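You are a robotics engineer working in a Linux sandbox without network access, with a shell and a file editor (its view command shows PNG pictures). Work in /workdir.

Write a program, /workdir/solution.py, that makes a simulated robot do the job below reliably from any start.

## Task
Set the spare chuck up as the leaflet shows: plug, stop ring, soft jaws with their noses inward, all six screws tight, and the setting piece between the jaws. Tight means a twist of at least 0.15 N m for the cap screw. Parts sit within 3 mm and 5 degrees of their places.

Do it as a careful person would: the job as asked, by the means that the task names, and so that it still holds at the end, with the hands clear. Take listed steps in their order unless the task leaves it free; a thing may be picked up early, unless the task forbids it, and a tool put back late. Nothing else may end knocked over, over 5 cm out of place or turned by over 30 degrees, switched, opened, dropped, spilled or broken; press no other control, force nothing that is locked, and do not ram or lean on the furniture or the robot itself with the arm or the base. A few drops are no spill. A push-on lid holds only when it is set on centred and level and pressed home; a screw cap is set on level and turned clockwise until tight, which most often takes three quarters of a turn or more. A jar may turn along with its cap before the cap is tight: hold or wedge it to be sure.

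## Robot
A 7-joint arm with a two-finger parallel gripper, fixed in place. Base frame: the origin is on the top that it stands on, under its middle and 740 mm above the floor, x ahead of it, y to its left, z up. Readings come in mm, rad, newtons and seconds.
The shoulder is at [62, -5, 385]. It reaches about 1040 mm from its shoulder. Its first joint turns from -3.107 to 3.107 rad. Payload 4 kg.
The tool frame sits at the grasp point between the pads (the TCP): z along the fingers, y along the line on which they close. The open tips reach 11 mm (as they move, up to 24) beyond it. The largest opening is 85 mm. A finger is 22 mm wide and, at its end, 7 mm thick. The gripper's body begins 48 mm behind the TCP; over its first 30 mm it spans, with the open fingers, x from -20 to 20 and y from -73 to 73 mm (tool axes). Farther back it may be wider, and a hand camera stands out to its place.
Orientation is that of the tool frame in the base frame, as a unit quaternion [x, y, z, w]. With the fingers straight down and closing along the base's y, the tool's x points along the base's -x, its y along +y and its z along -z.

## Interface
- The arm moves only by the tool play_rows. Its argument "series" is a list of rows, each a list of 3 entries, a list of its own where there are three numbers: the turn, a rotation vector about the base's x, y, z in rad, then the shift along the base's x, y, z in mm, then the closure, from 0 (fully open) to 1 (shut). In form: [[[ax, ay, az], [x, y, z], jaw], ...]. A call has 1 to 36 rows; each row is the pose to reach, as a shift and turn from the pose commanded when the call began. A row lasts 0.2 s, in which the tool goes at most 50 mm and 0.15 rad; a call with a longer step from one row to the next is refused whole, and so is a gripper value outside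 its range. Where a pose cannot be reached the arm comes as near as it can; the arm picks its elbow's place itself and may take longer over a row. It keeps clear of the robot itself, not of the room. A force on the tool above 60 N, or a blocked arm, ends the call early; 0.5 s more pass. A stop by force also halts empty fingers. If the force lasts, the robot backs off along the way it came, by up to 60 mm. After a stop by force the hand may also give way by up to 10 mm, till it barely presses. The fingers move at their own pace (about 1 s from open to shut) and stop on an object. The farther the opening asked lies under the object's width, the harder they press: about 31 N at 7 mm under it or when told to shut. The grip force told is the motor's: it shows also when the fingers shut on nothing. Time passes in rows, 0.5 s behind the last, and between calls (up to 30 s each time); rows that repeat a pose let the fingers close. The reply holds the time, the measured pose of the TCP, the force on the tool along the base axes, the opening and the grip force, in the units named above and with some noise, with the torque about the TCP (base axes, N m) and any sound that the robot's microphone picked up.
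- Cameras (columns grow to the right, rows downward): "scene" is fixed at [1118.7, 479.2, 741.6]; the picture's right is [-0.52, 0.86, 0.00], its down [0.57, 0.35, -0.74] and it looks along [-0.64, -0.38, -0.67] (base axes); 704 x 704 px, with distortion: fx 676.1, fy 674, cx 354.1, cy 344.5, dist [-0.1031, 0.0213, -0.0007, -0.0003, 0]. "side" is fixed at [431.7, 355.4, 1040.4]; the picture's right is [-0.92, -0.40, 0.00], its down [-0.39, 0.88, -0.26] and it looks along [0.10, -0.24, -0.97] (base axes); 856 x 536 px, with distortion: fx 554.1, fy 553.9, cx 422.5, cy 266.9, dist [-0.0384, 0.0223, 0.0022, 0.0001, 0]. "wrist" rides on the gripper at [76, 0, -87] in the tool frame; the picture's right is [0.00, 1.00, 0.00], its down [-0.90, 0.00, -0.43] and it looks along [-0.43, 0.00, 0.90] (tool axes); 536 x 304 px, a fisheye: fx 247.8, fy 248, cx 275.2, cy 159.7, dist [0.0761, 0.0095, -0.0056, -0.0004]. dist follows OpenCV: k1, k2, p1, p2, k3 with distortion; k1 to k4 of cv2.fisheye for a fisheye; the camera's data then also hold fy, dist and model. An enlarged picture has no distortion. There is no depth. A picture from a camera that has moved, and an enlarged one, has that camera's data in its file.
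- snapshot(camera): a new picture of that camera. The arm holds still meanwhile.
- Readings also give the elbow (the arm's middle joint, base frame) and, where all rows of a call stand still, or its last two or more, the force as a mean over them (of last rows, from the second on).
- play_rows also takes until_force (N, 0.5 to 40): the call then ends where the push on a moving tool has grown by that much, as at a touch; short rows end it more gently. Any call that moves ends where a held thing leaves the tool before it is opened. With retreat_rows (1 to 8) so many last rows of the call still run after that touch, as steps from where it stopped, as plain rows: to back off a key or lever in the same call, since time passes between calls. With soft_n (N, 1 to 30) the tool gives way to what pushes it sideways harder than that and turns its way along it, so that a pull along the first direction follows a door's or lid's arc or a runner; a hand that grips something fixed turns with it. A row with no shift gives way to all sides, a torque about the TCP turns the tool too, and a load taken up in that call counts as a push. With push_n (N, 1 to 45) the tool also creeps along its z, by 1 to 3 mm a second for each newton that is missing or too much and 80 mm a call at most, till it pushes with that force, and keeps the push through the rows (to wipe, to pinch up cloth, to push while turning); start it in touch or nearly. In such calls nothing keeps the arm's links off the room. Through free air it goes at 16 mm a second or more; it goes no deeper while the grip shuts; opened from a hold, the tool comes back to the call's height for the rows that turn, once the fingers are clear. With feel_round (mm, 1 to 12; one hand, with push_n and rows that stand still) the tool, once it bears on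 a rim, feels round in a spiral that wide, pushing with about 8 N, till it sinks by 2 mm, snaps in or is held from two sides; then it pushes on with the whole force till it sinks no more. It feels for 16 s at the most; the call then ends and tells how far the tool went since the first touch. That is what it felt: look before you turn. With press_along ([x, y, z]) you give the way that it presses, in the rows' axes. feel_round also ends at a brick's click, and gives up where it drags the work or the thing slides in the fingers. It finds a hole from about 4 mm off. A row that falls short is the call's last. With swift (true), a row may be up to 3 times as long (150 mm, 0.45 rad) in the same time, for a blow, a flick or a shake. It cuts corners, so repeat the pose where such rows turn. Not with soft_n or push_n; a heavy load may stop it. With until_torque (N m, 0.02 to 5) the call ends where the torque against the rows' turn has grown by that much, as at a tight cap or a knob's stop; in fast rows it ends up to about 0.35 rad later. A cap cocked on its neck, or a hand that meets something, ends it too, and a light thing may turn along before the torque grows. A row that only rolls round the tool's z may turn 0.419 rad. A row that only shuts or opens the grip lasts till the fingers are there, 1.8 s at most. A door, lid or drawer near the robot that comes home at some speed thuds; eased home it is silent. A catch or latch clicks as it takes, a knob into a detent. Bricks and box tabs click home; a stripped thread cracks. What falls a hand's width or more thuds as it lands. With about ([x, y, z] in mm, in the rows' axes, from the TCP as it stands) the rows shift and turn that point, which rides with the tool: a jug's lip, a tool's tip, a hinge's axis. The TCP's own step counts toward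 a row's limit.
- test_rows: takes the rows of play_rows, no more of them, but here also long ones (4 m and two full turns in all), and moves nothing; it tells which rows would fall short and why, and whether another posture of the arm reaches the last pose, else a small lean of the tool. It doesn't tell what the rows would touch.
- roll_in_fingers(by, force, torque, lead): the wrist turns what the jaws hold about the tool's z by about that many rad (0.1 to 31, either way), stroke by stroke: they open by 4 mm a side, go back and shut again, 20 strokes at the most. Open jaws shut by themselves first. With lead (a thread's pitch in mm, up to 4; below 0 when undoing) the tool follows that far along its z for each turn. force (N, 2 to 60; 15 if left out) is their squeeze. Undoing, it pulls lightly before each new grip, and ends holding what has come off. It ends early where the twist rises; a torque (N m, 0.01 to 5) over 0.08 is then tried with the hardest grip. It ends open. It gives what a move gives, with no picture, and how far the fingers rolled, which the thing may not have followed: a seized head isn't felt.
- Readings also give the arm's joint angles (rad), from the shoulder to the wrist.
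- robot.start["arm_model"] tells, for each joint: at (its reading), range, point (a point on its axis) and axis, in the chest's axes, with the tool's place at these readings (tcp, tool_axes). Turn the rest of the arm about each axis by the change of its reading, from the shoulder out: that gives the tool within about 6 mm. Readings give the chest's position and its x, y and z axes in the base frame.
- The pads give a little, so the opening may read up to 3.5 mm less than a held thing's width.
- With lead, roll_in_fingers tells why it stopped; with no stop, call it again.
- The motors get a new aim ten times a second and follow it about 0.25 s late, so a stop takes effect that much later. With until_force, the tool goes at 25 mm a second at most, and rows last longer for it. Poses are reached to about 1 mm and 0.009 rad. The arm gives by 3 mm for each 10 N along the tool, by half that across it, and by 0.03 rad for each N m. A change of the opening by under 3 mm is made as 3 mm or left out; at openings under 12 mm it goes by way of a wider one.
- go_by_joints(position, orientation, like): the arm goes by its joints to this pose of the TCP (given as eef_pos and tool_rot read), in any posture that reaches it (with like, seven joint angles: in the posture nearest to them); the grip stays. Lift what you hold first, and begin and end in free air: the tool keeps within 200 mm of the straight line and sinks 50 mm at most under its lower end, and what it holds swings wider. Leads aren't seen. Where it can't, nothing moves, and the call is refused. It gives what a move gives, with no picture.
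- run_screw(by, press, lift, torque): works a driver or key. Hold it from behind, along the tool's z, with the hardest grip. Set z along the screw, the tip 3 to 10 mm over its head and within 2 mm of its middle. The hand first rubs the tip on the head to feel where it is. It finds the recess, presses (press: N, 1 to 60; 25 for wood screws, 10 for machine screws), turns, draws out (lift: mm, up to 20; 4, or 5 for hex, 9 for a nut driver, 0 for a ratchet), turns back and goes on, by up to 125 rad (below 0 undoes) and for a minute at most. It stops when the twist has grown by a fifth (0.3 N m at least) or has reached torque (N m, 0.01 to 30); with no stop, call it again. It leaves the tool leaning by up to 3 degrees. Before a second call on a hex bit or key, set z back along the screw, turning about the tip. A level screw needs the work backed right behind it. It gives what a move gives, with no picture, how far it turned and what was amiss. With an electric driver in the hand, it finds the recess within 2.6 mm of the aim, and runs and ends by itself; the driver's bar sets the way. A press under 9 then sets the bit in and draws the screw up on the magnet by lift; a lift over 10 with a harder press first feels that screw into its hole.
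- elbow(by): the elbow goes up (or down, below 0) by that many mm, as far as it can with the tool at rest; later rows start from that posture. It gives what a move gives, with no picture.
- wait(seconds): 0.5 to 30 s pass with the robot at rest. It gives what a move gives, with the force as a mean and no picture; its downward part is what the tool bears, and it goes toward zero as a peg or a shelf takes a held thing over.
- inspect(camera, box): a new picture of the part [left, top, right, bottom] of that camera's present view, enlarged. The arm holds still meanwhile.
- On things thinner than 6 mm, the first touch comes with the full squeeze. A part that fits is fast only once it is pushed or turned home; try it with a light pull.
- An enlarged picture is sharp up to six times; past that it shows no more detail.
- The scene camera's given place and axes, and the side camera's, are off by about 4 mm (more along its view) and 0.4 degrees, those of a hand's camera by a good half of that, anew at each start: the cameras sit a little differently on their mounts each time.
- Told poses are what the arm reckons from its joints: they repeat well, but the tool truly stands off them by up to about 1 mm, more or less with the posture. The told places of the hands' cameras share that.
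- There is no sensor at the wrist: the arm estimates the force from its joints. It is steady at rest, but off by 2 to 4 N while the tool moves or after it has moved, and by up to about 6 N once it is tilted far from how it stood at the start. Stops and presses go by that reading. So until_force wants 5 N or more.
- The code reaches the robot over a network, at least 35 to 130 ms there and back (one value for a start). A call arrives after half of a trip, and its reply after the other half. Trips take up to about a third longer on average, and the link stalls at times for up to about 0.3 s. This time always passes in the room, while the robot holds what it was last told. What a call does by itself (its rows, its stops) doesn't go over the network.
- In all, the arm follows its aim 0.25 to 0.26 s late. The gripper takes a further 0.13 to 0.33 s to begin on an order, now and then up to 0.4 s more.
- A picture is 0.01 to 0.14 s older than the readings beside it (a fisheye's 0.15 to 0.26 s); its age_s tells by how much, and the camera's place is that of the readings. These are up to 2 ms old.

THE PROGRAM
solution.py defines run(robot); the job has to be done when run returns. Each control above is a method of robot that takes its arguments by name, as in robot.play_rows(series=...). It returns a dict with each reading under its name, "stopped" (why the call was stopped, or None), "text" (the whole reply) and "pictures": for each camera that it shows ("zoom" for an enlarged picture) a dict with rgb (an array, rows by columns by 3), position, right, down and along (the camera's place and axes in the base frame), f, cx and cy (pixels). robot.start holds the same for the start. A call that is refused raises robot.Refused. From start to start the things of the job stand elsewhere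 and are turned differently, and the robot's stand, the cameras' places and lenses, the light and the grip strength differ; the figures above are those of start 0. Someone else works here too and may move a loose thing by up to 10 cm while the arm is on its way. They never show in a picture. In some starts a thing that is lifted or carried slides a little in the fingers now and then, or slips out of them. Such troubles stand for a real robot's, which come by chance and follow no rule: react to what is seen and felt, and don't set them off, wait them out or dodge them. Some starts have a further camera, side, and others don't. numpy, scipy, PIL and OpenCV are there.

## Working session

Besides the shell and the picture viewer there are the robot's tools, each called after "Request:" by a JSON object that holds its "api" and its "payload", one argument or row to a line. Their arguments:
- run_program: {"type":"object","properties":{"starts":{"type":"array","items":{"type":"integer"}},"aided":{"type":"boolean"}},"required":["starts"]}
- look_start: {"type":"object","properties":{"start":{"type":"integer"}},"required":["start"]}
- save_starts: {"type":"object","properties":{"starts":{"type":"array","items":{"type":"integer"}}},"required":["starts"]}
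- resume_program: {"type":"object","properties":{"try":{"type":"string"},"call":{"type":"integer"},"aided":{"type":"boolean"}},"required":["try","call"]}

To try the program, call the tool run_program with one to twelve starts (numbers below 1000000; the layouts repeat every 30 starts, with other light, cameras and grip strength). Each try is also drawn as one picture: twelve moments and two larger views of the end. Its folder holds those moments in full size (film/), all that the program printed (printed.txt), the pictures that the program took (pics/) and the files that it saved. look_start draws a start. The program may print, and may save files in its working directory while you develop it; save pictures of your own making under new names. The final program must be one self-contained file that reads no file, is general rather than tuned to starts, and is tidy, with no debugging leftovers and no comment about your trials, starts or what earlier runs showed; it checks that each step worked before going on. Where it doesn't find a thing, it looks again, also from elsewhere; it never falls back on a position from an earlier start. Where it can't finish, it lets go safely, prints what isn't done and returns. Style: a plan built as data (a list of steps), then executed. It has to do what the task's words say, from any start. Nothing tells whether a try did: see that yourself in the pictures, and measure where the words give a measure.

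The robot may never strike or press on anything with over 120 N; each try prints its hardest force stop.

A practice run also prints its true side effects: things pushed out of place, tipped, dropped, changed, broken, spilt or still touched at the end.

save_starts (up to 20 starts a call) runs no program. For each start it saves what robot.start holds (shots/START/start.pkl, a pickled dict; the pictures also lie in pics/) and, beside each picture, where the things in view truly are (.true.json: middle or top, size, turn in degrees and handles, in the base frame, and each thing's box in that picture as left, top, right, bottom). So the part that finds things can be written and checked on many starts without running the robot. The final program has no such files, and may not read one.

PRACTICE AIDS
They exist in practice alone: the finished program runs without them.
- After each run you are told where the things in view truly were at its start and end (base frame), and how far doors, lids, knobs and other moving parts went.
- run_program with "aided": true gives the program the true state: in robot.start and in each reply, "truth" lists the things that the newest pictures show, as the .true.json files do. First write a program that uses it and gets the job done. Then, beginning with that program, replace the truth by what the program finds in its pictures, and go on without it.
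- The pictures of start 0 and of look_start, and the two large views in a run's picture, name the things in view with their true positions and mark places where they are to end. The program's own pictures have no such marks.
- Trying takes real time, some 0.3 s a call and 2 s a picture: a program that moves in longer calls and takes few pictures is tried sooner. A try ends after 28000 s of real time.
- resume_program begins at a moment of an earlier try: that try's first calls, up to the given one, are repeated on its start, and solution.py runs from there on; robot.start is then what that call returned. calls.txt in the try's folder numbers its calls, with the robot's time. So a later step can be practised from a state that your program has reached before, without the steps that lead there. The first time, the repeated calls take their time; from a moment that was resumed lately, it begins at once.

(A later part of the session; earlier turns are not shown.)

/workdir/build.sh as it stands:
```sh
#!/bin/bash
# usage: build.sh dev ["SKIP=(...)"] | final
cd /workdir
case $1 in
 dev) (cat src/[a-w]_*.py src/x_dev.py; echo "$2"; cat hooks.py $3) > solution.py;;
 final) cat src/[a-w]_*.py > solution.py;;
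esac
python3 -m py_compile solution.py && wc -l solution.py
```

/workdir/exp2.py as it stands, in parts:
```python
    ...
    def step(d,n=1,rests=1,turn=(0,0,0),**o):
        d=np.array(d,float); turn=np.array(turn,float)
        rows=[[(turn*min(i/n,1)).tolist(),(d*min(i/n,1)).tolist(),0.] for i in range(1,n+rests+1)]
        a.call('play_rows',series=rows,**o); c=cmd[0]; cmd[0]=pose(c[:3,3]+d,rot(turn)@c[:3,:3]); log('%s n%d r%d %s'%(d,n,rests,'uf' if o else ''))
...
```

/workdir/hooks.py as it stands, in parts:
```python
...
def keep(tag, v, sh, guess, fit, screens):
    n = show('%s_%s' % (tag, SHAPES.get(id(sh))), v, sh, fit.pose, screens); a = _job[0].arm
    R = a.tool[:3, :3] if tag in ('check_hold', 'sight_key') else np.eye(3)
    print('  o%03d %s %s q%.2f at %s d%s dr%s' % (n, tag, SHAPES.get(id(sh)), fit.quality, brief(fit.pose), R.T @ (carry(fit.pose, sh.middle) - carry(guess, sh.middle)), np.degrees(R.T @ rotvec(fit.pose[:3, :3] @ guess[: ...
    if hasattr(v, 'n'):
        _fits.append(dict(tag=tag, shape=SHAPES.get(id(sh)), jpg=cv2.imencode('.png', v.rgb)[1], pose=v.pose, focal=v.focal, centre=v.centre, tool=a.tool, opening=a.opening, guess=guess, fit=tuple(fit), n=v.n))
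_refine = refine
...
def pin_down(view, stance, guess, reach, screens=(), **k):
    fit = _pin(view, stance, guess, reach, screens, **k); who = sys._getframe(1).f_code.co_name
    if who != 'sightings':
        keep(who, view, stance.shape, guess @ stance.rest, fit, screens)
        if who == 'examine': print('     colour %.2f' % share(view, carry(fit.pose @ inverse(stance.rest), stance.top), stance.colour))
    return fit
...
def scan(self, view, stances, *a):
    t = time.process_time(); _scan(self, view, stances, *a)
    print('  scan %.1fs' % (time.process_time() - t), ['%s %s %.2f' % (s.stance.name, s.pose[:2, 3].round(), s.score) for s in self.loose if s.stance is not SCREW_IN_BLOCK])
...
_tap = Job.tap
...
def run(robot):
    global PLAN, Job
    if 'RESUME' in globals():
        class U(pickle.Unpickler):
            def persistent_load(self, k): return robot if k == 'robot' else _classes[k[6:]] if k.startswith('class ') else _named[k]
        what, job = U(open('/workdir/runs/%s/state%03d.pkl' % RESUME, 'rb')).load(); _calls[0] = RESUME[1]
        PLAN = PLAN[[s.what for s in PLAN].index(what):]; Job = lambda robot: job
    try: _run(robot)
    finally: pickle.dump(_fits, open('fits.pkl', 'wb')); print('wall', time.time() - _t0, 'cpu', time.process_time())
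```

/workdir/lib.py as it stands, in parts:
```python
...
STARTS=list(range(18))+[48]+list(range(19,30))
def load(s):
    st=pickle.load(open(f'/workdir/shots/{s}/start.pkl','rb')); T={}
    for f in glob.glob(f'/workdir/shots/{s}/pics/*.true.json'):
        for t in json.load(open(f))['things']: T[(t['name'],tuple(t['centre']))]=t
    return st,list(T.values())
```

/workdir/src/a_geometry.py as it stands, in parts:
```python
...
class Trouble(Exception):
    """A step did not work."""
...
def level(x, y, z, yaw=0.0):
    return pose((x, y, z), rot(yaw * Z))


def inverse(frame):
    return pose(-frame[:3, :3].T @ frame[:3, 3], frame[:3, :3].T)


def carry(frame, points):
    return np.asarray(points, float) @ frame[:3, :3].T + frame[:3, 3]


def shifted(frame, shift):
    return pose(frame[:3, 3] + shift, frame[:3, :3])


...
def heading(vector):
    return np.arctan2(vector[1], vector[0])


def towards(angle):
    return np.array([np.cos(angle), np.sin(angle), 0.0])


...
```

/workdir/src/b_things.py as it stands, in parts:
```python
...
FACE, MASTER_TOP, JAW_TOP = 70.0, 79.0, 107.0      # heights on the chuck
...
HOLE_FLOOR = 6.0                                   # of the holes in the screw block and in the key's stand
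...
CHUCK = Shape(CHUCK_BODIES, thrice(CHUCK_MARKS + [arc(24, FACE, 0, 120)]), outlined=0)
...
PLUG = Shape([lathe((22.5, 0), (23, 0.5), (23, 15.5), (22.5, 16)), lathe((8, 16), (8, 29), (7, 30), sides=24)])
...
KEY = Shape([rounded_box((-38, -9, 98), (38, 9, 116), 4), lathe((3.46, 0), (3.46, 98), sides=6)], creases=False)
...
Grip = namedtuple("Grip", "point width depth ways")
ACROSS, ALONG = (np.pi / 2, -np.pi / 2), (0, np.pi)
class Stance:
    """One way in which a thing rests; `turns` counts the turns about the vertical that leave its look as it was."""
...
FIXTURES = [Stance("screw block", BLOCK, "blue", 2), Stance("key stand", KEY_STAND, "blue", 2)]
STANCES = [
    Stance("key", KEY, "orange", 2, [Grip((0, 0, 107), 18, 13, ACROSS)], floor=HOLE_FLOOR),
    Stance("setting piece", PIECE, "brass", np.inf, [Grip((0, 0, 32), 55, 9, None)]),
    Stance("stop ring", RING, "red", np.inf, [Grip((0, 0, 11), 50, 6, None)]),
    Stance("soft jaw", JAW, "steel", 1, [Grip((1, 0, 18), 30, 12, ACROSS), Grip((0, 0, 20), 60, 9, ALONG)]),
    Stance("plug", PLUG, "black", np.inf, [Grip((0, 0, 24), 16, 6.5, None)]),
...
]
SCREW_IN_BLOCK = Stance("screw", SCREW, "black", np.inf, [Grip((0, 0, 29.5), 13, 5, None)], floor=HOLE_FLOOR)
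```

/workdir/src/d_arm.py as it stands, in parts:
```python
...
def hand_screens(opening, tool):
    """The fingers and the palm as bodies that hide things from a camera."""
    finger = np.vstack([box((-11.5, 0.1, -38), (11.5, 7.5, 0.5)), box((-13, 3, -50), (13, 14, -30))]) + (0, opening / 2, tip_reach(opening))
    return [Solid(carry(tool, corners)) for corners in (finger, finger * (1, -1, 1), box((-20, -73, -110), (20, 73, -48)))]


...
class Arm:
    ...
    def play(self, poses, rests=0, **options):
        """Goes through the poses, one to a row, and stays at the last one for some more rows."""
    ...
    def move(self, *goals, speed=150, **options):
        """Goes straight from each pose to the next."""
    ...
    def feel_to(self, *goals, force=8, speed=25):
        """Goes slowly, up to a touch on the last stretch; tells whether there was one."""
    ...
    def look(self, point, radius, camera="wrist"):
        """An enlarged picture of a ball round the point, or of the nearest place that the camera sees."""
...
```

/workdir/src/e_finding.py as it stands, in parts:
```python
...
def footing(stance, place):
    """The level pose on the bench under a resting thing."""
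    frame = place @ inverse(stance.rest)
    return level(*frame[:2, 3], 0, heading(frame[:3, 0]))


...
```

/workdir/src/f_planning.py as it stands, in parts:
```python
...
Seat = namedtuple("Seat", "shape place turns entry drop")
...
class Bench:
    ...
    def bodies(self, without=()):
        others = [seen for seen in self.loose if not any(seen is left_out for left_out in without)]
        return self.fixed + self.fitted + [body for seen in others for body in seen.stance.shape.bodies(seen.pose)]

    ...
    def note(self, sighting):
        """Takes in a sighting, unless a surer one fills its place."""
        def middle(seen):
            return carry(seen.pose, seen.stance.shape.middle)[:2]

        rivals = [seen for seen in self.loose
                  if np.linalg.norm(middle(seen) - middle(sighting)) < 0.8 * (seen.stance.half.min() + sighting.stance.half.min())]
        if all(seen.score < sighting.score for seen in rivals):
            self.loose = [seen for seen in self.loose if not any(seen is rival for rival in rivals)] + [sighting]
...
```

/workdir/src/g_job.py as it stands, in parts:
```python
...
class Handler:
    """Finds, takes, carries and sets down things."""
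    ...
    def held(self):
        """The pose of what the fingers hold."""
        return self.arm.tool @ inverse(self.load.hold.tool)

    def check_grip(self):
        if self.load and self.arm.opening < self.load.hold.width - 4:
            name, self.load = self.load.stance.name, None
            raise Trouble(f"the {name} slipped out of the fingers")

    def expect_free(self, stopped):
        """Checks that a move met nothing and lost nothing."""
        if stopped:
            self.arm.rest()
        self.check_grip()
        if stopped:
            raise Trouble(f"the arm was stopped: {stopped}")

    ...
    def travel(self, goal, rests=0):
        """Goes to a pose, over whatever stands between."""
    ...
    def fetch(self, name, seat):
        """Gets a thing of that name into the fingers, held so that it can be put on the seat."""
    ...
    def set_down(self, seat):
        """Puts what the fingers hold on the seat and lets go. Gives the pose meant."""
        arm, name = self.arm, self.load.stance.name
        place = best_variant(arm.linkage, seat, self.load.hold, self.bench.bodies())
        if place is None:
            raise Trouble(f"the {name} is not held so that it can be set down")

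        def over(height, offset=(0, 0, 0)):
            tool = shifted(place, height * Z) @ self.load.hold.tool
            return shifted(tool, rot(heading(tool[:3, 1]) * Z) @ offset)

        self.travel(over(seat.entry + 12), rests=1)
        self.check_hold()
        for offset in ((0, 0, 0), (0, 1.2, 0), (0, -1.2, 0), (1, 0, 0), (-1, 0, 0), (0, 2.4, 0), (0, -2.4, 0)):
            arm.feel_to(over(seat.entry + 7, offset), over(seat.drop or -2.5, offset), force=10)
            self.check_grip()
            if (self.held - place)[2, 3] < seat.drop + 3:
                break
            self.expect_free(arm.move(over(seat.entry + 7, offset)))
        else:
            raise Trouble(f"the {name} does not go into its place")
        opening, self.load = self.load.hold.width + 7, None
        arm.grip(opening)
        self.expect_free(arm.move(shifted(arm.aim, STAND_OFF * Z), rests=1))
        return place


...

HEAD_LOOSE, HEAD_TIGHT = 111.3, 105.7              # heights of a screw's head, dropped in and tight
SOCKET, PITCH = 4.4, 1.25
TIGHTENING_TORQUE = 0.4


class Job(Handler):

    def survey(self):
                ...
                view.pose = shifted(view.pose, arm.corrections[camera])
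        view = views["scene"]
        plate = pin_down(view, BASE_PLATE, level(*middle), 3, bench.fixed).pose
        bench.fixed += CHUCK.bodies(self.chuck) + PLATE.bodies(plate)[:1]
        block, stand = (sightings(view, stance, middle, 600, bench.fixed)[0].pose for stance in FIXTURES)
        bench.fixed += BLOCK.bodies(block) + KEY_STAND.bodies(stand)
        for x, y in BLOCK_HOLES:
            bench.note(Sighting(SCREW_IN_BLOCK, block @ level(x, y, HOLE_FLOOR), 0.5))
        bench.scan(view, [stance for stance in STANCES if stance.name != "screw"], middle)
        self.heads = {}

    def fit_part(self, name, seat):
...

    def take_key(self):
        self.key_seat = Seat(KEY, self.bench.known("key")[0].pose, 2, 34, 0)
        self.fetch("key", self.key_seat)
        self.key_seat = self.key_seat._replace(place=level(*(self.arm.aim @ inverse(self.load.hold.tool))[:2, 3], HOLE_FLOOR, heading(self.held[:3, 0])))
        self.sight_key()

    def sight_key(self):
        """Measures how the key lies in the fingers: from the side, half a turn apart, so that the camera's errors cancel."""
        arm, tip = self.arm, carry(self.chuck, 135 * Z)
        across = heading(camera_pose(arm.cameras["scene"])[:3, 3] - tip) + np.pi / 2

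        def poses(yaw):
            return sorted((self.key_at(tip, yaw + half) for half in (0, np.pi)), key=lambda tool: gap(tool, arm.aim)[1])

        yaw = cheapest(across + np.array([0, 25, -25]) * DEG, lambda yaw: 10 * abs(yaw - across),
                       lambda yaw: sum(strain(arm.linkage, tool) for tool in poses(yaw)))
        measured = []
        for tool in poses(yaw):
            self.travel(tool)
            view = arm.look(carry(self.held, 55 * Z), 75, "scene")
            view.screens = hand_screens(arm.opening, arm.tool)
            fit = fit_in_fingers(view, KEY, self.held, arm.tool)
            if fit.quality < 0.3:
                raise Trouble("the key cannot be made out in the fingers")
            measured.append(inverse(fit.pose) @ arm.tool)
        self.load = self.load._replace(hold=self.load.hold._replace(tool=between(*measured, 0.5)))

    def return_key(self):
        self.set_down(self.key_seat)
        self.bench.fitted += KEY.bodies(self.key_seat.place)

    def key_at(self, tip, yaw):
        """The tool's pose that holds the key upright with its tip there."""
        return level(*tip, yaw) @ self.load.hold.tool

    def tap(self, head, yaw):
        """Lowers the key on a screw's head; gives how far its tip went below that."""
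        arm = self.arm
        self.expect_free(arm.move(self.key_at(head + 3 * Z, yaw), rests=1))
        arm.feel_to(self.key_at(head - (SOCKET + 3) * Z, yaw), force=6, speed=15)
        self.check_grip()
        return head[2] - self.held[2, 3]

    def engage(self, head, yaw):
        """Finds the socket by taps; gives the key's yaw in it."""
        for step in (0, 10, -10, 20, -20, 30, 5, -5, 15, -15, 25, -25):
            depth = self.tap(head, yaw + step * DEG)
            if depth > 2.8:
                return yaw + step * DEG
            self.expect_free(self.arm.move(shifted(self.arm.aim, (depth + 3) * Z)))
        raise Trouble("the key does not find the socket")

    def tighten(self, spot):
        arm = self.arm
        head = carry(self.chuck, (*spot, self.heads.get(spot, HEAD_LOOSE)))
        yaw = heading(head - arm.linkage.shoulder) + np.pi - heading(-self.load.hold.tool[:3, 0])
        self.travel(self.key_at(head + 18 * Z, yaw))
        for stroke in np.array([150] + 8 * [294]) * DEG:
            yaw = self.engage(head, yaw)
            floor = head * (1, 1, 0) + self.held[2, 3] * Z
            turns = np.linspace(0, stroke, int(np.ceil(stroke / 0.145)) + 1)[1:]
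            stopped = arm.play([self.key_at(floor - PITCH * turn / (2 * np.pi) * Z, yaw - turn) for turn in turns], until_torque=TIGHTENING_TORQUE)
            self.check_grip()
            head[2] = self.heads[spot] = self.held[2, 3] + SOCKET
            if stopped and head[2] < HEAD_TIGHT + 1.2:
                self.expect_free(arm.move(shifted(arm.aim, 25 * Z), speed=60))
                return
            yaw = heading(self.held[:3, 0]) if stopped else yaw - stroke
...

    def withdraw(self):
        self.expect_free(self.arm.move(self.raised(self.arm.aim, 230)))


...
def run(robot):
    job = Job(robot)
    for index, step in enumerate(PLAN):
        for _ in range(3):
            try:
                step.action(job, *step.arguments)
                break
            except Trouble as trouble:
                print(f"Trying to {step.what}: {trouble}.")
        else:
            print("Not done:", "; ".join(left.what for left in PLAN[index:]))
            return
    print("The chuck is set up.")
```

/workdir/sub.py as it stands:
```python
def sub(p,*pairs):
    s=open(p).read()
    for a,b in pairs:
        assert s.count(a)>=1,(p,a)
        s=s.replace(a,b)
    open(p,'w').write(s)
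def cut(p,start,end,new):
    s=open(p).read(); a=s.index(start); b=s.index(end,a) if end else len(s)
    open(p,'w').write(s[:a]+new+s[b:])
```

```bash
cd /workdir && cat sub.py && cat > tmp/e1.py <<'EOF'
import sys; sys.path.insert(0,'/workdir')
from sub import *
sub('src/f_planning.py', ('''        def middle(seen):
            return carry(seen.pose, seen.stance.shape.middle)[:2]

        rivals = [seen for seen in self.loose
                  if np.linalg.norm(middle(seen) - middle(sighting)) < 0.8 * (seen.stance.half.min() + sighting.stance.half.min())]
''', '''        def covers(one, other):
            top = carry(inverse(footing(other.stance, other.pose)) @ footing(one.stance, one.pose), one.stance.top)
            return (np.abs(top[:, :2]) < 0.8 * other.stance.half).all(axis=1).any()

        rivals = [seen for seen in self.loose if covers(seen, sighting) or covers(sighting, seen)]
'''))
sub('src/b_things.py', ('''    Stance("key", KEY, "orange", 2, [Grip((0, 0, 107), 18, 13, ACROSS)], floor=HOLE_FLOOR),
''', ''), ('''SCREW_IN_BLOCK = ''', '''KEY_IN_STAND = Stance("key", KEY, "orange", 2, [Grip((0, 0, 107), 18, 13, ACROSS)], floor=HOLE_FLOOR)
SCREW_IN_BLOCK = '''))
sub('src/g_job.py', ('''        bench.scan(view, [stance for stance in STANCES if stance.name != "screw"], middle)
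        self.heads = {}
''', '''        bench.note(Sighting(KEY_IN_STAND, stand @ KEY_IN_STAND.rest, 0.5))
        bench.scan(view, [stance for stance in STANCES if stance.name != "screw"], middle)
        self.key_seat = Seat(KEY, stand @ KEY_IN_STAND.rest, 2, 34, 0)
        self.floors = {}
        self.gauged = None
'''), ('''        self.check_hold()
        for offset in ((0, 0, 0), (0, 1.2, 0), (0, -1.2, 0), (1, 0, 0), (-1, 0, 0), (0, 2.4, 0), (0, -2.4, 0)):
            arm.feel_to(over(seat.entry + 7, offset), over(seat.drop or -2.5, offset), force=10)
            self.check_grip()
            if (self.held - place)[2, 3] < seat.drop + 3:
                break
            self.expect_free(arm.move(over(seat.entry + 7, offset)))
''', '''        for offset in ((0, 0, 0), (0, 0.9, 0), (0, -0.9, 0), (0.9, 0, 0), (-0.9, 0, 0), (0, 1.8, 0), (0, -1.8, 0)):
            self.check_hold()
            self.expect_free(arm.move(over(seat.entry + 12, offset), over(seat.entry + 4, offset), speed=40, rests=1))
            arm.feel_to(over(seat.drop or -2.5, offset), force=8, speed=15)
            self.check_grip()
            if (self.held - place)[2, 3] < seat.drop + 3:
                break
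            self.expect_free(arm.move(over(seat.entry + 12, offset), rests=1))
'''), ('''HEAD_LOOSE, HEAD_TIGHT = 111.3, 105.7              # heights of a screw's head, dropped in and tight
SOCKET, PITCH = 4.4, 1.25
''', '''HEAD_LOOSE, HEAD_TIGHT = 111.3, 105.7              # heights of a screw's head, dropped in and tight
SOCKET, PITCH = 4.4, 1.25
STROKE = 246.5 * DEG                               # four flats of the socket and the key's play in it
PHASES = np.array([0, 10, 20, 30, -10, -20]) * DEG
NUDGES = 0.9 * np.array([X, Y, -X, -Y])
'''), ('''            except Trouble as trouble:
                print(f"Trying to {step.what}: {trouble}.")
''', '''            except Trouble as trouble:
                print(f"Trying to {step.what}: {trouble}.")
                job.gauged = None
'''))
cut('src/g_job.py', '    def take_key(self):', '    def sight_key(self):', '''    def take_key(self):
        """Gets the key into the fingers, unless it is there, and makes sure where its tip is."""
        if not self.load:
            self.fetch("key", self.key_seat)
            view = self.arm.look(carry(self.key_seat.place, 20 * Z), 55)
            stand = pin_down(view, FIXTURES[1], footing(KEY_IN_STAND, self.key_seat.place), 8, KEY.bodies(self.held), turning=False)
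            self.key_seat = self.key_seat._replace(place=stand.pose @ KEY_IN_STAND.rest)
        if self.gauged is not self.load:
            self.sight_key()
            self.touch_off()
            self.gauged = self.load

    def touch_off(self):
        """Measures how far the key stands out, by a touch on the chuck's face."""
        arm = self.arm
        spot = carry(self.chuck, 44 * towards(60 * DEG) + FACE * Z)
        self.travel(self.key_at(spot + 16 * Z, heading(self.held[:3, 0])), rests=1)
        if not arm.feel_to(self.key_at(spot - 14 * Z, heading(self.held[:3, 0])), force=6, speed=15):
            raise Trouble("the key does not touch the chuck")
        self.check_grip()
        tool = level(0, 0, self.held[2, 3] - spot[2]) @ self.load.hold.tool
        print("  touch_off", self.held[2, 3] - spot[2])
        self.load = self.load._replace(hold=self.load.hold._replace(tool=tool))
        self.expect_free(arm.move(shifted(arm.aim, 60 * Z)))

''')
cut('src/g_job.py', '    def return_key(self):', '    def withdraw(self):', '''    def return_key(self):
        self.take_key()
        self.set_down(self.key_seat)
        self.bench.fitted += KEY.bodies(self.key_seat.place)

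    def key_at(self, tip, yaw):
        """The tool's pose that holds the key upright with its tip there."""
        return level(*tip, yaw) @ self.load.hold.tool

    def tap(self, floor, yaw):
        """Lowers the key into a socket with its floor there; gives how far over that the tip was stopped."""
        arm = self.arm
        height = max(floor[2], min(self.held[2, 3], floor[2] + SOCKET)) + SOCKET + 3
        lifted = shifted(arm.aim, max(height - self.held[2, 3], 0) * Z)
        self.expect_free(arm.move(lifted, lifted, self.key_at((*floor[:2], height), yaw), rests=1))
        arm.feel_to(self.key_at(floor - 3 * Z, yaw), force=6, speed=15)
        self.check_grip()
        return self.held[2, 3] - floor[2]

    def engage(self, floor, yaw, phases):
        """Taps until the key sinks into the socket; gives the place of its tip and its yaw there."""
        for phases in (phases, PHASES + 5 * DEG):
            heights = []
            for nudge, phase in [*((0, phase) for phase in phases), *((nudge, 0) for nudge in NUDGES)]:
                heights.append(self.tap(floor + nudge, yaw + phase))
                if heights[-1] < 1.7:
                    return floor + nudge + heights[-1] * Z, yaw + phase
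                if heights[-1] > SOCKET + 2:
                    raise Trouble("the key has shifted in the fingers")
            floor = floor + 0.7 * NUDGES[np.argmin(heights[-len(NUDGES):])]
        raise Trouble("the key does not find the socket")

    def tighten(self, spot):
        """Turns a screw in, stroke by stroke, until the twist rises with its head down on the jaw."""
        self.take_key()
        arm, phases = self.arm, PHASES
        floor = carry(self.chuck, (*spot, self.floors.get(spot, HEAD_LOOSE - SOCKET)))
        yaw = heading(floor - arm.linkage.shoulder) + np.pi - heading(-self.load.hold.tool[:3, 0]) + 100 * DEG
        self.travel(self.key_at(floor + 22 * Z, yaw))
        for _ in range(10):
            floor, yaw = self.engage(floor, yaw, phases)
            turns = np.linspace(0, STROKE, 31)[1:]
            stopped = arm.play([self.key_at(floor - PITCH * turn / (2 * np.pi) * Z, yaw - turn) for turn in turns], until_torque=TIGHTENING_TORQUE)
            self.check_grip()
            turn = (yaw - heading(self.held[:3, 0]) + 0.5) % (2 * np.pi) - 0.5 if stopped else STROKE
            floor[2] = self.floors[spot] = floor[2] - PITCH * turn / (2 * np.pi)
            if stopped and floor[2] < HEAD_TIGHT - SOCKET + 1.2:
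                self.expect_free(arm.move(shifted(arm.aim, 25 * Z), speed=60))
                return
            lifted = shifted(arm.aim, (SOCKET + 3) * Z)
            back = [self.key_at(floor + (SOCKET + 3) * Z, yaw - left) for left in np.arange(0, turn, turns[0])[::-1]]
            self.expect_free(arm.play([lifted] * 2 + back))
            phases = PHASES if stopped else PHASES[:1]
        raise Trouble("the screw does not get tight")

''')
sub('hooks.py', ('''def tap(self, head, yaw):
    d = _tap(self, head, yaw); print('  tap head %s yaw %.0f depth %.1f' % (head, np.degrees(yaw), d)); return d''', '''def tap(self, head, yaw):
    d = _tap(self, head, yaw); print('  tap floor %s yaw %.0f height %.1f' % (head, np.degrees(yaw), d)); return d'''))
open('extra1.py','w').write('''
_ch = Handler.check_hold
def check_hold(self):
    _ch(self)
    if self.load.stance.shape is PLUG:
        for cam in ('wrist', *self.arm.corrections):
            v = self.arm.look(carry(self.chuck, 80 * Z), 95, cam)
            if cam != 'wrist': v.screens = hand_screens(self.arm.opening, self.arm.tool)
            keep('x' + cam, v, CHUCK, self.chuck, _refine([v], CHUCK, self.chuck, np.array([2, 2, 2, 1e-3, 1e-3, 1e-3]), screens=PLUG.bodies(self.held)), PLUG.bodies(self.held))
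            _fits[-1]['held'] = self.held
Handler.check_hold = check_hold
''')
EOF
python3 tmp/e1.py && ./build.sh dev "" extra1.py && cat > tmp/k.py <<'EOF'
exec(open('/workdir/lib.py').read())
for s in STARTS:
    st,T=load(s)
    print(s,[(t['centre'],t['yaw']) for t in T if 'key' in t['name']], [(t['yaw']) for t in T if 'screw' in t['name']], list(st['pictures']))
EOF
python3 tmp/k.py
```

```text
def sub(p,*pairs):
    s=open(p).read()
    for a,b in pairs:
        assert s.count(a)>=1,(p,a)
        s=s.replace(a,b)
    open(p,'w').write(s)
def cut(p,start,end,new):
    s=open(p).read(); a=s.index(start); b=s.index(end,a) if end else len(s)
    open(p,'w').write(s[:a]+new+s[b:])
1462 solution.py
0 [([320.0, -50.0, 64.0], 180.0)] [0.0, 0.0, 0.0, 0.0, 0.0, 0.0] ['scene', 'wrist', 'side']
1 [([320.0, -50.0, 64.0], 180.0)] [0.0, 0.0, 0.0, 0.0, 0.0, 0.0] ['scene', 'wrist', 'side']
2 [([297.0, 155.0, 64.0], -135.0)] [45.0, 45.0, 45.0, 45.0, 45.0, 45.0] ['scene', 'wrist', 'side']
3 [] [180.0, 180.0, 180.0, 180.0, 180.0, 180.0] ['scene', 'wrist', 'side']
4 [([320.0, -50.0, 64.0], 180.0)] [0.0, 0.0, 0.0, 0.0, 0.0, 0.0] ['scene', 'wrist', 'side']
5 [([297.0, 155.0, 64.0], -135.0)] [45.0, 45.0, 45.0, 45.0, 45.0, 45.0] ['scene', 'wrist', 'side']
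6 [([320.0, -50.0, 64.0], 180.0)] [0.0, 0.0, 0.0, 0.0, 0.0, 0.0] ['scene', 'wrist', 'side']
7 [([332.0, 120.0, 64.0], -135.0)] [45.0, 45.0, 45.0, 45.0, 45.0, 45.0] ['scene', 'wrist', 'side']
8 [] [19.0, 0.0, 0.0, 0.0, 0.0, 0.0] ['scene', 'wrist', 'side']
9 [([320.0, -50.0, 64.0], 180.0)] [0.0, 0.0, 0.0, 0.0, 0.0, 0.0] ['scene', 'wrist', 'side']
10 [([320.0, -50.0, 64.0], 180.0)] [0.0, 0.0, 0.0, 0.0, 0.0, 0.0] ['scene', 'wrist', 'side']
11 [([320.0, -50.0, 64.0], 180.0)] [0.0, 0.0, 0.0, 0.0, 0.0, 0.0] ['scene', 'wrist', 'side']
12 [([297.0, 155.0, 64.0], -135.0)] [45.0, 45.0, 45.0, 45.0, 45.0, 45.0] ['scene', 'wrist', 'side']
13 [([320.0, -50.0, 64.0], 180.0)] [0.0, 0.0, 0.0, 0.0, 0.0, 0.0] ['scene', 'wrist', 'side']
14 [([226.0, 226.0, 64.0], -135.0)] [45.0, 45.0, 45.0, 45.0, 45.0, 45.0] ['scene', 'wrist', 'side']
15 [([297.0, 155.0, 64.0], -135.0)] [45.0, 45.0, 45.0, 45.0, 45.0, 45.0] ['scene', 'wrist', 'side']
16 [([320.0, -50.0, 64.0], 180.0)] [0.0, 0.0, 0.0, 0.0, 0.0, 0.0] ['scene', 'wrist', 'side']
17 [([680.0, -50.0, 64.0], 0.0)] [180.0, 180.0, 180.0, 180.0, 180.0, 180.0] ['scene', 'wrist', 'side']
48 [([320.0, -50.0, 64.0], 180.0)] [0.0, 0.0, 0.0, 0.0, 0.0, 0.0] ['scene', 'wrist', 'side']
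19 [] [0.0, 0.0, 0.0, 0.0, 0.0, 0.0] ['scene', 'wrist', 'side']
20 [([320.0, -50.0, 64.0], 180.0)] [0.0, 93.0, 0.0, 0.0, 0.0, 0.0] ['scene', 'wrist', 'side']
21 [([320.0, -50.0, 64.0], 180.0)] [0.0, 0.0, 0.0, 0.0, 0.0, 0.0] ['scene', 'wrist', 'side']
22 [([320.0, -50.0, 64.0], 180.0)] [0.0, 0.0, 0.0, 0.0, 0.0, 0.0] ['scene', 'wrist', 'side']
23 [([320.0, -50.0, 64.0], 180.0)] [0.0, 0.0, 0.0, 0.0, 0.0, 0.0] ['scene', 'wrist', 'side']
24 [([226.0, 226.0, 64.0], -135.0)] [45.0, 45.0, 45.0, 45.0, 45.0, 45.0] ['scene', 'wrist', 'side']
25 [([262.0, 191.0, 64.0], -135.0)] [45.0, 45.0, 45.0, 45.0, 45.0, 45.0] ['scene', 'wrist', 'side']
26 [([226.0, 226.0, 64.0], -135.0)] [45.0, 45.0, 45.0, 45.0, 45.0, 45.0] ['scene', 'wrist', 'side']
27 [([320.0, -50.0, 64.0], 180.0)] [0.0, 0.0, 0.0, 0.0, 0.0, 0.0] ['scene', 'wrist', 'side']
28 [([320.0, -50.0, 64.0], 180.0)] [0.0, 0.0, 0.0, 0.0, 0.0, 0.0] ['scene', 'wrist', 'side']
29 [([-50.0, -320.0, 64.0], 90.0)] [-90.0, -90.0, -90.0, -90.0, -90.0, -90.0] ['scene', 'wrist', 'side']
```

Request:
{"api": "run_program", "payload": {
  "starts": [3,4,5,6,7,9,10,11,13,14,17,29]
}}

```text
start 3: the program ran to its end; ended at 689 s after 342 calls; force stops 0; side effects: none; picture: runs/016_start3/film.png
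truly, at the start (base frame, mm): bore plug middle [208.0, -250.0, 15.0], turned 175.0 degrees; stop ring middle [175.0, -19.0, 8.0], turned 30.0 degrees; setting piece middle [840.0, -76.0, 20.0], turned 154.0 degrees; soft jaw middle [283.0, -213.0, 14.0], turned 179.0 degrees; soft jaw middle [366.0, -248.0, 14.0], turned 18.0 degrees; soft jaw middle [322.0, 7.0, 14.0], turned -150.0 degrees; cap screw middle [663.0, -233.0, 23.0], turned 180.0 degrees; cap screw middle [695.0, -233.0, 23.0], turned 180.0 degrees; cap screw middle [727.0, -233.0, 23.0], turned 180.0 degrees; cap screw middle [663.0, -197.0, 23.0], turned 180.0 degrees; cap screw middle [695.0, -197.0, 23.0], turned 180.0 degrees; cap screw middle [727.0, -197.0, 23.0], turned 180.0 degrees
truly, at the end (base frame, mm): bore plug middle [480.0, -90.0, 69.0], turned -144.0 degrees; stop ring middle [480.0, -90.0, 78.0], turned 15.0 degrees; setting piece middle [840.0, -76.0, 20.0], turned 154.0 degrees; soft jaw middle [430.0, -119.0, 93.0], turned -150.0 degrees; soft jaw middle [530.0, -119.0, 93.0], turned -30.0 degrees; soft jaw middle [480.0, -32.0, 93.0], turned 90.0 degrees; cap screw middle [480.0, -44.0, 89.0], turned 27.0 degrees; cap screw middle [440.0, -113.0, 95.0], turned 165.0 degrees; cap screw middle [520.0, -113.0, 95.0], turned -180.0 degrees; cap screw middle [480.0, -16.0, 94.0], turned -63.0 degrees; cap screw middle [416.0, -127.0, 95.0], turned -174.0 degrees; cap screw middle [544.0, -127.0, 95.0], turned -179.0 degrees; leaflet middle [518.0, 160.0, 133.0], turned -4.0 degrees
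 -15.4 244.8] yaw-88 tilt0 e[-0.3  0.7 10.2] F[1.3, 2.5, -0.1] Mz0.07 w18.0 q3,7[-0.   1.6] stopped in row 4: the force on the tool changed by as much as was asked; the commanded pose now lies on the row's line, as far along as the  
  tap floor [480.46 -16.97 105.76] yaw 273 height 7.2
Trying to tighten screw 2: the key has shifted in the fingers.
== tighten screw 2  (call 329, t 656, wall 594)
    #330 t656.7 play1 [480.4 -15.6 267.5] yaw-88 tilt0 e[-0.1  0.5  0.6] F[1.9, 0.5, -0.3] Mz0.00 w18.0 q3,7[-0.   1.6]  
    #331 t658.9 go_b [480.5 -90.7 266.3] yaw-124 tilt-0 e[ 0.3 -0.4 -0.6] F[0.8, 2.3, 2.2] Mz0.13 w18.0 q3,7[-0.   1.2]  
    #332 t660.0 wait [480.5 -90.4 266.6] yaw-124 tilt-0 e[ 0.3 -0.1 -0.3] F[0.9, 2.3, 2.4] Mz0.13 w18.0 q3,7[-0.   1.2]  
  o060 sight_key KEY q0.87 at [479.87 -90.43 129.31] rv[   0.2    0.4 -124.2] d[0.09 0.01 5.41] dr[0.  0.2 0. ]
    #334 t670.2 go_b [479.  -91.8 266.6] yaw56 tilt-0 e[-0.1 -0.1 -0.3] F[0.2, 1.7, 0.2] Mz0.13 w18.0 q3,7[-0. -2.]  
    #335 t671.3 wait [479.  -91.8 266.6] yaw56 tilt-0 e[-0.1 -0.1 -0.3] F[0.1, 1.6, -0.1] Mz0.13 w18.0 q3,7[-0. -2.]  
  o061 sight_key KEY q0.81 at [480.05 -90.92 129.7 ] rv[ 0.  -0.2 55.9] d[-0.47 -0.06  5.01] dr[-0.1 -0.4  0. ]
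    #337 t672.9 go_b [441.  -69.9 237. ] yaw56 tilt-0 e[ 0.1 -0.4 -0.1] F[0.0, 1.5, 0.3] Mz0.09 w18.0 q3,7[-0. -2.]  
    #338 t673.9 play2 [440.4 -69.6 222.7] yaw56 tilt-0 e[-0.5 -0.1 -0.4] F[1.5, 2.1, 1.8] Mz0.11 w18.0 q3,7[-0. -2.]  
    #339 t676.1 play10 [440.7 -69.2 205.9] yaw56 tilt-0 e[-0.2  0.3 12.8] F[0.9, 2.2, 3.4] Mz0.11 w18.0 q3,7[ 0. -2.] stopped in row 8: the force on the tool changed by as much as was asked; the commanded pose now lies on the row's line, as far along as the  
  touch_off -1.2162247783685558
    #340 t677.1 play2 [440.8 -69.5 266.2] yaw56 tilt-0 e[-0.1  0.   0.3] F[-0.7, -0.1, -1.0] Mz0.09 w18.0 q3,7[ 0. -2.]  
    #341 t688.3 go_b [479.4 -16.7 263.5] yaw-84 tilt-0 e[-0.4 -0.7 -0.2] F[-0.1, 1.8, 2.1] Mz0.11 w0.0 q3,7[-0.   1.7] the held thing left the tool; the commanded pose is now the measured one 
    #342 t689.4 wait [479.4 -16.7 263.5] yaw-84 tilt-0 e[0. 0. 0.] F[0.1, 1.7, 2.1] Mz0.10 w0.0 q3,7[-0.   1.7]  ['heard: thud, thud, thud']
Trying to tighten screw 2: the key slipped out of the fingers.
Not done: tighten screw 2; tighten screw 3; tighten screw 4; tighten screw 5; tighten screw 6; put the key back in its stand; put the setting piece between the jaws; take the hand clear
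wall 622.3339326381683 cpu 31.012140716

start 4: the program ran to its end; ended at 456 s after 255 calls; force stops 0; side effects: none; picture: runs/016_start4/film.png
truly, at the start (base frame, mm): bore plug middle [848.0, 88.0, 15.0], turned 81.0 degrees; stop ring middle [817.0, -142.0, 8.0], turned 3.0 degrees; setting piece middle [196.0, -76.0, 20.0], turned -13.0 degrees; soft jaw middle [768.0, 146.0, 14.0], turned -45.0 degrees; soft jaw middle [689.0, 128.0, 14.0], turned 176.0 degrees; soft jaw middle [703.0, -71.0, 14.0], turned -20.0 degrees; cap screw middle [337.0, 133.0, 23.0], turned 0.0 degrees; cap screw middle [305.0, 133.0, 23.0], turned 0.0 degrees; cap screw middle [273.0, 133.0, 23.0], turned 0.0 degrees; cap screw middle [337.0, 97.0, 23.0], turned 0.0 degrees; cap screw middle [305.0, 97.0, 23.0], turned 0.0 degrees; cap screw middle [273.0, 97.0, 23.0], turned 0.0 degrees; leaflet middle [390.0, -299.0, 133.0], turned -178.0 degrees; t-handle hex key middle [320.0, -50.0, 64.0], turned 180.0 degrees
truly, at the end (base frame, mm): bore plug middle [520.0, -10.0, 69.0], turned 69.0 degrees; stop ring middle [520.0, -10.0, 78.0], turned -12.0 degrees; setting piece middle [196.0, -76.0, 20.0], turned -13.0 degrees; soft jaw middle [520.0, -68.0, 93.0], turned -90.0 degrees; soft jaw middle [570.0, 19.0, 93.0], turned 30.0 degrees; soft jaw middle [470.0, 19.0, 93.0], turned 150.0 degrees; cap screw middle [456.0, 27.0, 95.0], turned -1.0 degrees; cap screw middle [480.0, 13.0, 95.0], turned 0.0 degrees; cap screw middle [584.0, 27.0, 95.0], turned -2.0 degrees; cap screw middle [337.0, 97.0, 23.0], turned 0.0 degrees; cap screw middle [305.0, 97.0, 23.0], turned 0.0 degrees; cap screw middle [560.0, 13.0, 95.0], turned -25.0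 degrees; leaflet middle [390.0, -299.0, 133.0], turned -178.0 degrees; chuck grease box middle [970.0, -370.0, 28.0], turned -176.0 degrees; t-handle hex key middle [320.0, -50.0, 64.0], turned 180.0 degrees
5 e[0.  0.6 0.3] F[-1.1, -0.7, 0.0] Mz-0.06 w85.2 q3,7[-0.  -1.7]  
    #239 t429.0 play1 [686.9 216.  227.3] yaw-240 tilt-25 e[0.2 0.3 0.1] F[-1.0, -0.7, 0.0] Mz-0.06 w85.2 q3,7[-0.  -1.7]  
  scan 1.8s ['key [321. -51.] 0.50', 'setting piece [195. -72.] 0.63', 'soft jaw [1010. -352.] 0.37']
    #241 t433.7 go_b [421.4 268.4 227.9] yaw-240 tilt-25 e[-0.5  0.   0.7] F[-0.2, -1.0, 0.1] Mz0.04 w85.2 q3,7[ 0.  -2.2]  
    #242 t434.5 play1 [421.8 268.2 227.5] yaw-240 tilt-25 e[-0.1 -0.2  0.3] F[-0.2, -1.1, -0.1] Mz0.05 w85.2 q3,7[ 0.  -2.2]  
  scan 1.7s ['key [321. -51.] 0.50', 'setting piece [195. -72.] 0.63', 'soft jaw [1010. -352.] 0.37']
    #244 t438.6 go_b [282.6 109.  227.1] yaw60 tilt-25 e[-0.1 -0.4 -0.1] F[0.9, -2.7, 0.1] Mz-0.22 w85.2 q3,7[ 0.5 -2.6]  
    #245 t439.4 play1 [282.9 109.  226.9] yaw60 tilt-25 e[ 0.2 -0.4 -0.3] F[1.0, -2.8, 0.0] Mz-0.23 w85.2 q3,7[ 0.5 -2.6]  
  scan 2.0s ['key [321. -51.] 0.50', 'setting piece [195. -72.] 0.63', 'soft jaw [1010. -352.] 0.37']
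    #247 t444.6 go_b [278.8 -75.2 227.2] yaw60 tilt-25 e[0.2 0.  0. ] F[0.8, -1.9, 0.6] Mz-0.21 w85.2 q3,7[ 0.  -2.6]  
    #248 t445.4 play1 [278.8 -75.3 227.1] yaw60 tilt-25 e[ 0.2 -0.1 -0.1] F[0.8, -1.8, 0.7] Mz-0.21 w85.2 q3,7[ 0.  -2.6]  
  scan 1.8s ['key [321. -51.] 0.50', 'setting piece [195. -72.] 0.63', 'soft jaw [1010. -352.] 0.37']
    #250 t449.6 go_b [ 436.5 -240.3  226.8] yaw60 tilt-25 e[ 0.1 -0.2 -0.4] F[1.0, -1.7, 0.5] Mz-0.28 w85.2 q3,7[ 0.  -2.1]  
    #251 t450.4 play1 [ 436.4 -240.5  227. ] yaw60 tilt-25 e[ 0.  -0.4 -0.2] F[0.8, -1.5, 0.3] Mz-0.29 w85.2 q3,7[ 0.  -2.1]  
  scan 1.3s ['key [321. -51.] 0.50', 'setting piece [195. -72.] 0.63', 'soft jaw [1010. -352.] 0.37', 'screw [ 361. -141.] 0.57', 'screw [ 614. -218.] 0.31']
    #253 t455.3 go_b [ 690.4 -195.1  226.9] yaw90 tilt-25 e[-0.2 -0.  -0.3] F[-0.1, -2.3, 0.2] Mz-0.05 w85.2 q3,7[-0.  -1.7]  
    #254 t456.1 play1 [ 690.5 -195.   227. ] yaw90 tilt-25 e[-0.1  0.1 -0.2] F[-0.2, -2.2, 0.4] Mz-0.01 w85.2 q3,7[-0.  -1.7]  
  scan 2.2s ['key [321. -51.] 0.50', 'setting piece [195. -72.] 0.63', 'soft jaw [1010. -352.] 0.37', 'screw [ 813. -145.] 0.67', 'screw [837. -80.] 0.37']
Trying to put in screw 5: no screw was found.
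Not done: put in screw 5; put in screw 6; take the key; tighten screw 1; tighten screw 2; tighten screw 3; tighten screw 4; tighten screw 5; tighten screw 6; put the key back in its stand; put the setting piece between the jaws; take the hand clear
wall 475.6385462284088 cpu 86.176456561

start 5: the program ran to its end; ended at 70 s after 36 calls; force stops 0; side effects: none; picture: runs/016_start5/film.png
truly, at the start (base frame, mm): bore plug middle [515.0, 651.0, 15.0], turned 69.0 degrees; stop ring middle [607.0, 506.0, 8.0], turned 3.0 degrees; setting piece middle [176.0, 121.0, 20.0], turned 24.0 degrees; soft jaw middle [427.0, 537.0, 14.0], turned 26.0 degrees; soft jaw middle [505.0, 509.0, 14.0], turned -140.0 degrees; soft jaw middle [590.0, 380.0, 14.0], turned -134.0 degrees; cap screw middle [180.0, 297.0, 23.0], turned 45.0 degrees; cap screw middle [157.0, 274.0, 23.0], turned 45.0 degrees; cap screw middle [134.0, 252.0, 23.0], turned 45.0 degrees; cap screw middle [205.0, 271.0, 23.0], turned 45.0 degrees; cap screw middle [182.0, 249.0, 23.0], turned 45.0 degrees; cap screw middle [160.0, 226.0, 23.0], turned 45.0 degrees; t-handle hex key middle [297.0, 155.0, 64.0], turned -135.0 degrees; leaflet middle [684.0, 180.0, 133.0], turned -136.0 degrees
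truly, at the end (base frame, mm): bore plug middle [515.0, 651.0, 15.0], turned 69.0 degrees; stop ring middle [607.0, 506.0, 8.0], turned 3.0 degrees; setting piece middle [176.0, 121.0, 20.0], turned 24.0 degrees; soft jaw middle [427.0, 537.0, 14.0], turned 26.0 degrees; soft jaw middle [505.0, 509.0, 14.0], turned -140.0 degrees; soft jaw middle [590.0, 380.0, 14.0], turned -134.0 degrees; cap screw middle [180.0, 297.0, 23.0], turned 45.0 degrees; cap screw middle [157.0, 274.0, 23.0], turned 45.0 degrees; cap screw middle [134.0, 252.0, 23.0], turned 45.0 degrees; cap screw middle [205.0, 271.0, 23.0], turned 45.0 degrees; cap screw middle [182.0, 249.0, 23.0], turned 45.0 degrees; cap screw middle [160.0, 226.0, 23.0], turned 45.0 degrees; t-handle hex key middle [297.0, 155.0, 64.0], turned -135.0 degrees; leaflet middle [684.0, 180.0, 133.0], turned -136.0 degrees
7[ 0.  -0.7]  
    #19 t40.6 go_b [405.8 320.7 175. ] yaw-96 tilt0 e[-0.4  0.3  0. ] F[-1.5, -0.7, 0.7] Mz-0.05 w85.2 q3,7[0.  0.7]  
    #20 t41.6 wait [405.9 320.6 175.1] yaw-96 tilt0 e[-0.3  0.2  0.1] F[-1.4, -0.7, 0.7] Mz-0.05 w85.2 q3,7[0.  0.7]  
    #22 t46.4 go_b [405.7 320.7 175.1] yaw-17 tilt-0 e[-0.5  0.3  0.1] F[-0.4, -1.5, 0.6] Mz-0.01 w85.2 q3,7[0.  2.1]  
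    #23 t47.5 wait [405.9 320.7 175.2] yaw-17 tilt-0 e[-0.3  0.3  0.2] F[-0.4, -1.5, 0.5] Mz-0.01 w85.2 q3,7[0.  2.1]  
  chuck [405.96 321.11   0.  ] rv[ 0.3 -0.2 75.1] mount [ 77.99   0.86 -89.  ] rv[-20.2 -20.2  88.3] q0.30
Trying to find and measure the chuck: the chuck could not be measured.
== find and measure the chuck  (call 24, t 48, wall 50)
    #25 t50.6 go_b [404.4 328.7 175.3] yaw-16 tilt0 e[0.8 0.1 0.3] F[-0.7, -1.9, -0.3] Mz-0.11 w85.2 q3,7[0.  2.1]  
    #26 t51.7 wait [404.2 328.8 175.2] yaw-16 tilt-0 e[0.6 0.2 0.2] F[-0.2, -1.6, 0.1] Mz-0.11 w85.2 q3,7[0.  2.1]  
  o003 survey CHUCK q0.62 at [409.05 330.73  -0.  ] rv[-0.  -0.  75.2] d[ 5.81  3.59 -0.  ] dr[-0.  -0.  75.2]
    #28 t56.9 go_b [408.9 330.6 175. ] yaw-96 tilt0 e[-0.1 -0.1  0. ] F[-0.6, -1.6, 0.3] Mz-0.07 w85.2 q3,7[-0.   0.7]  
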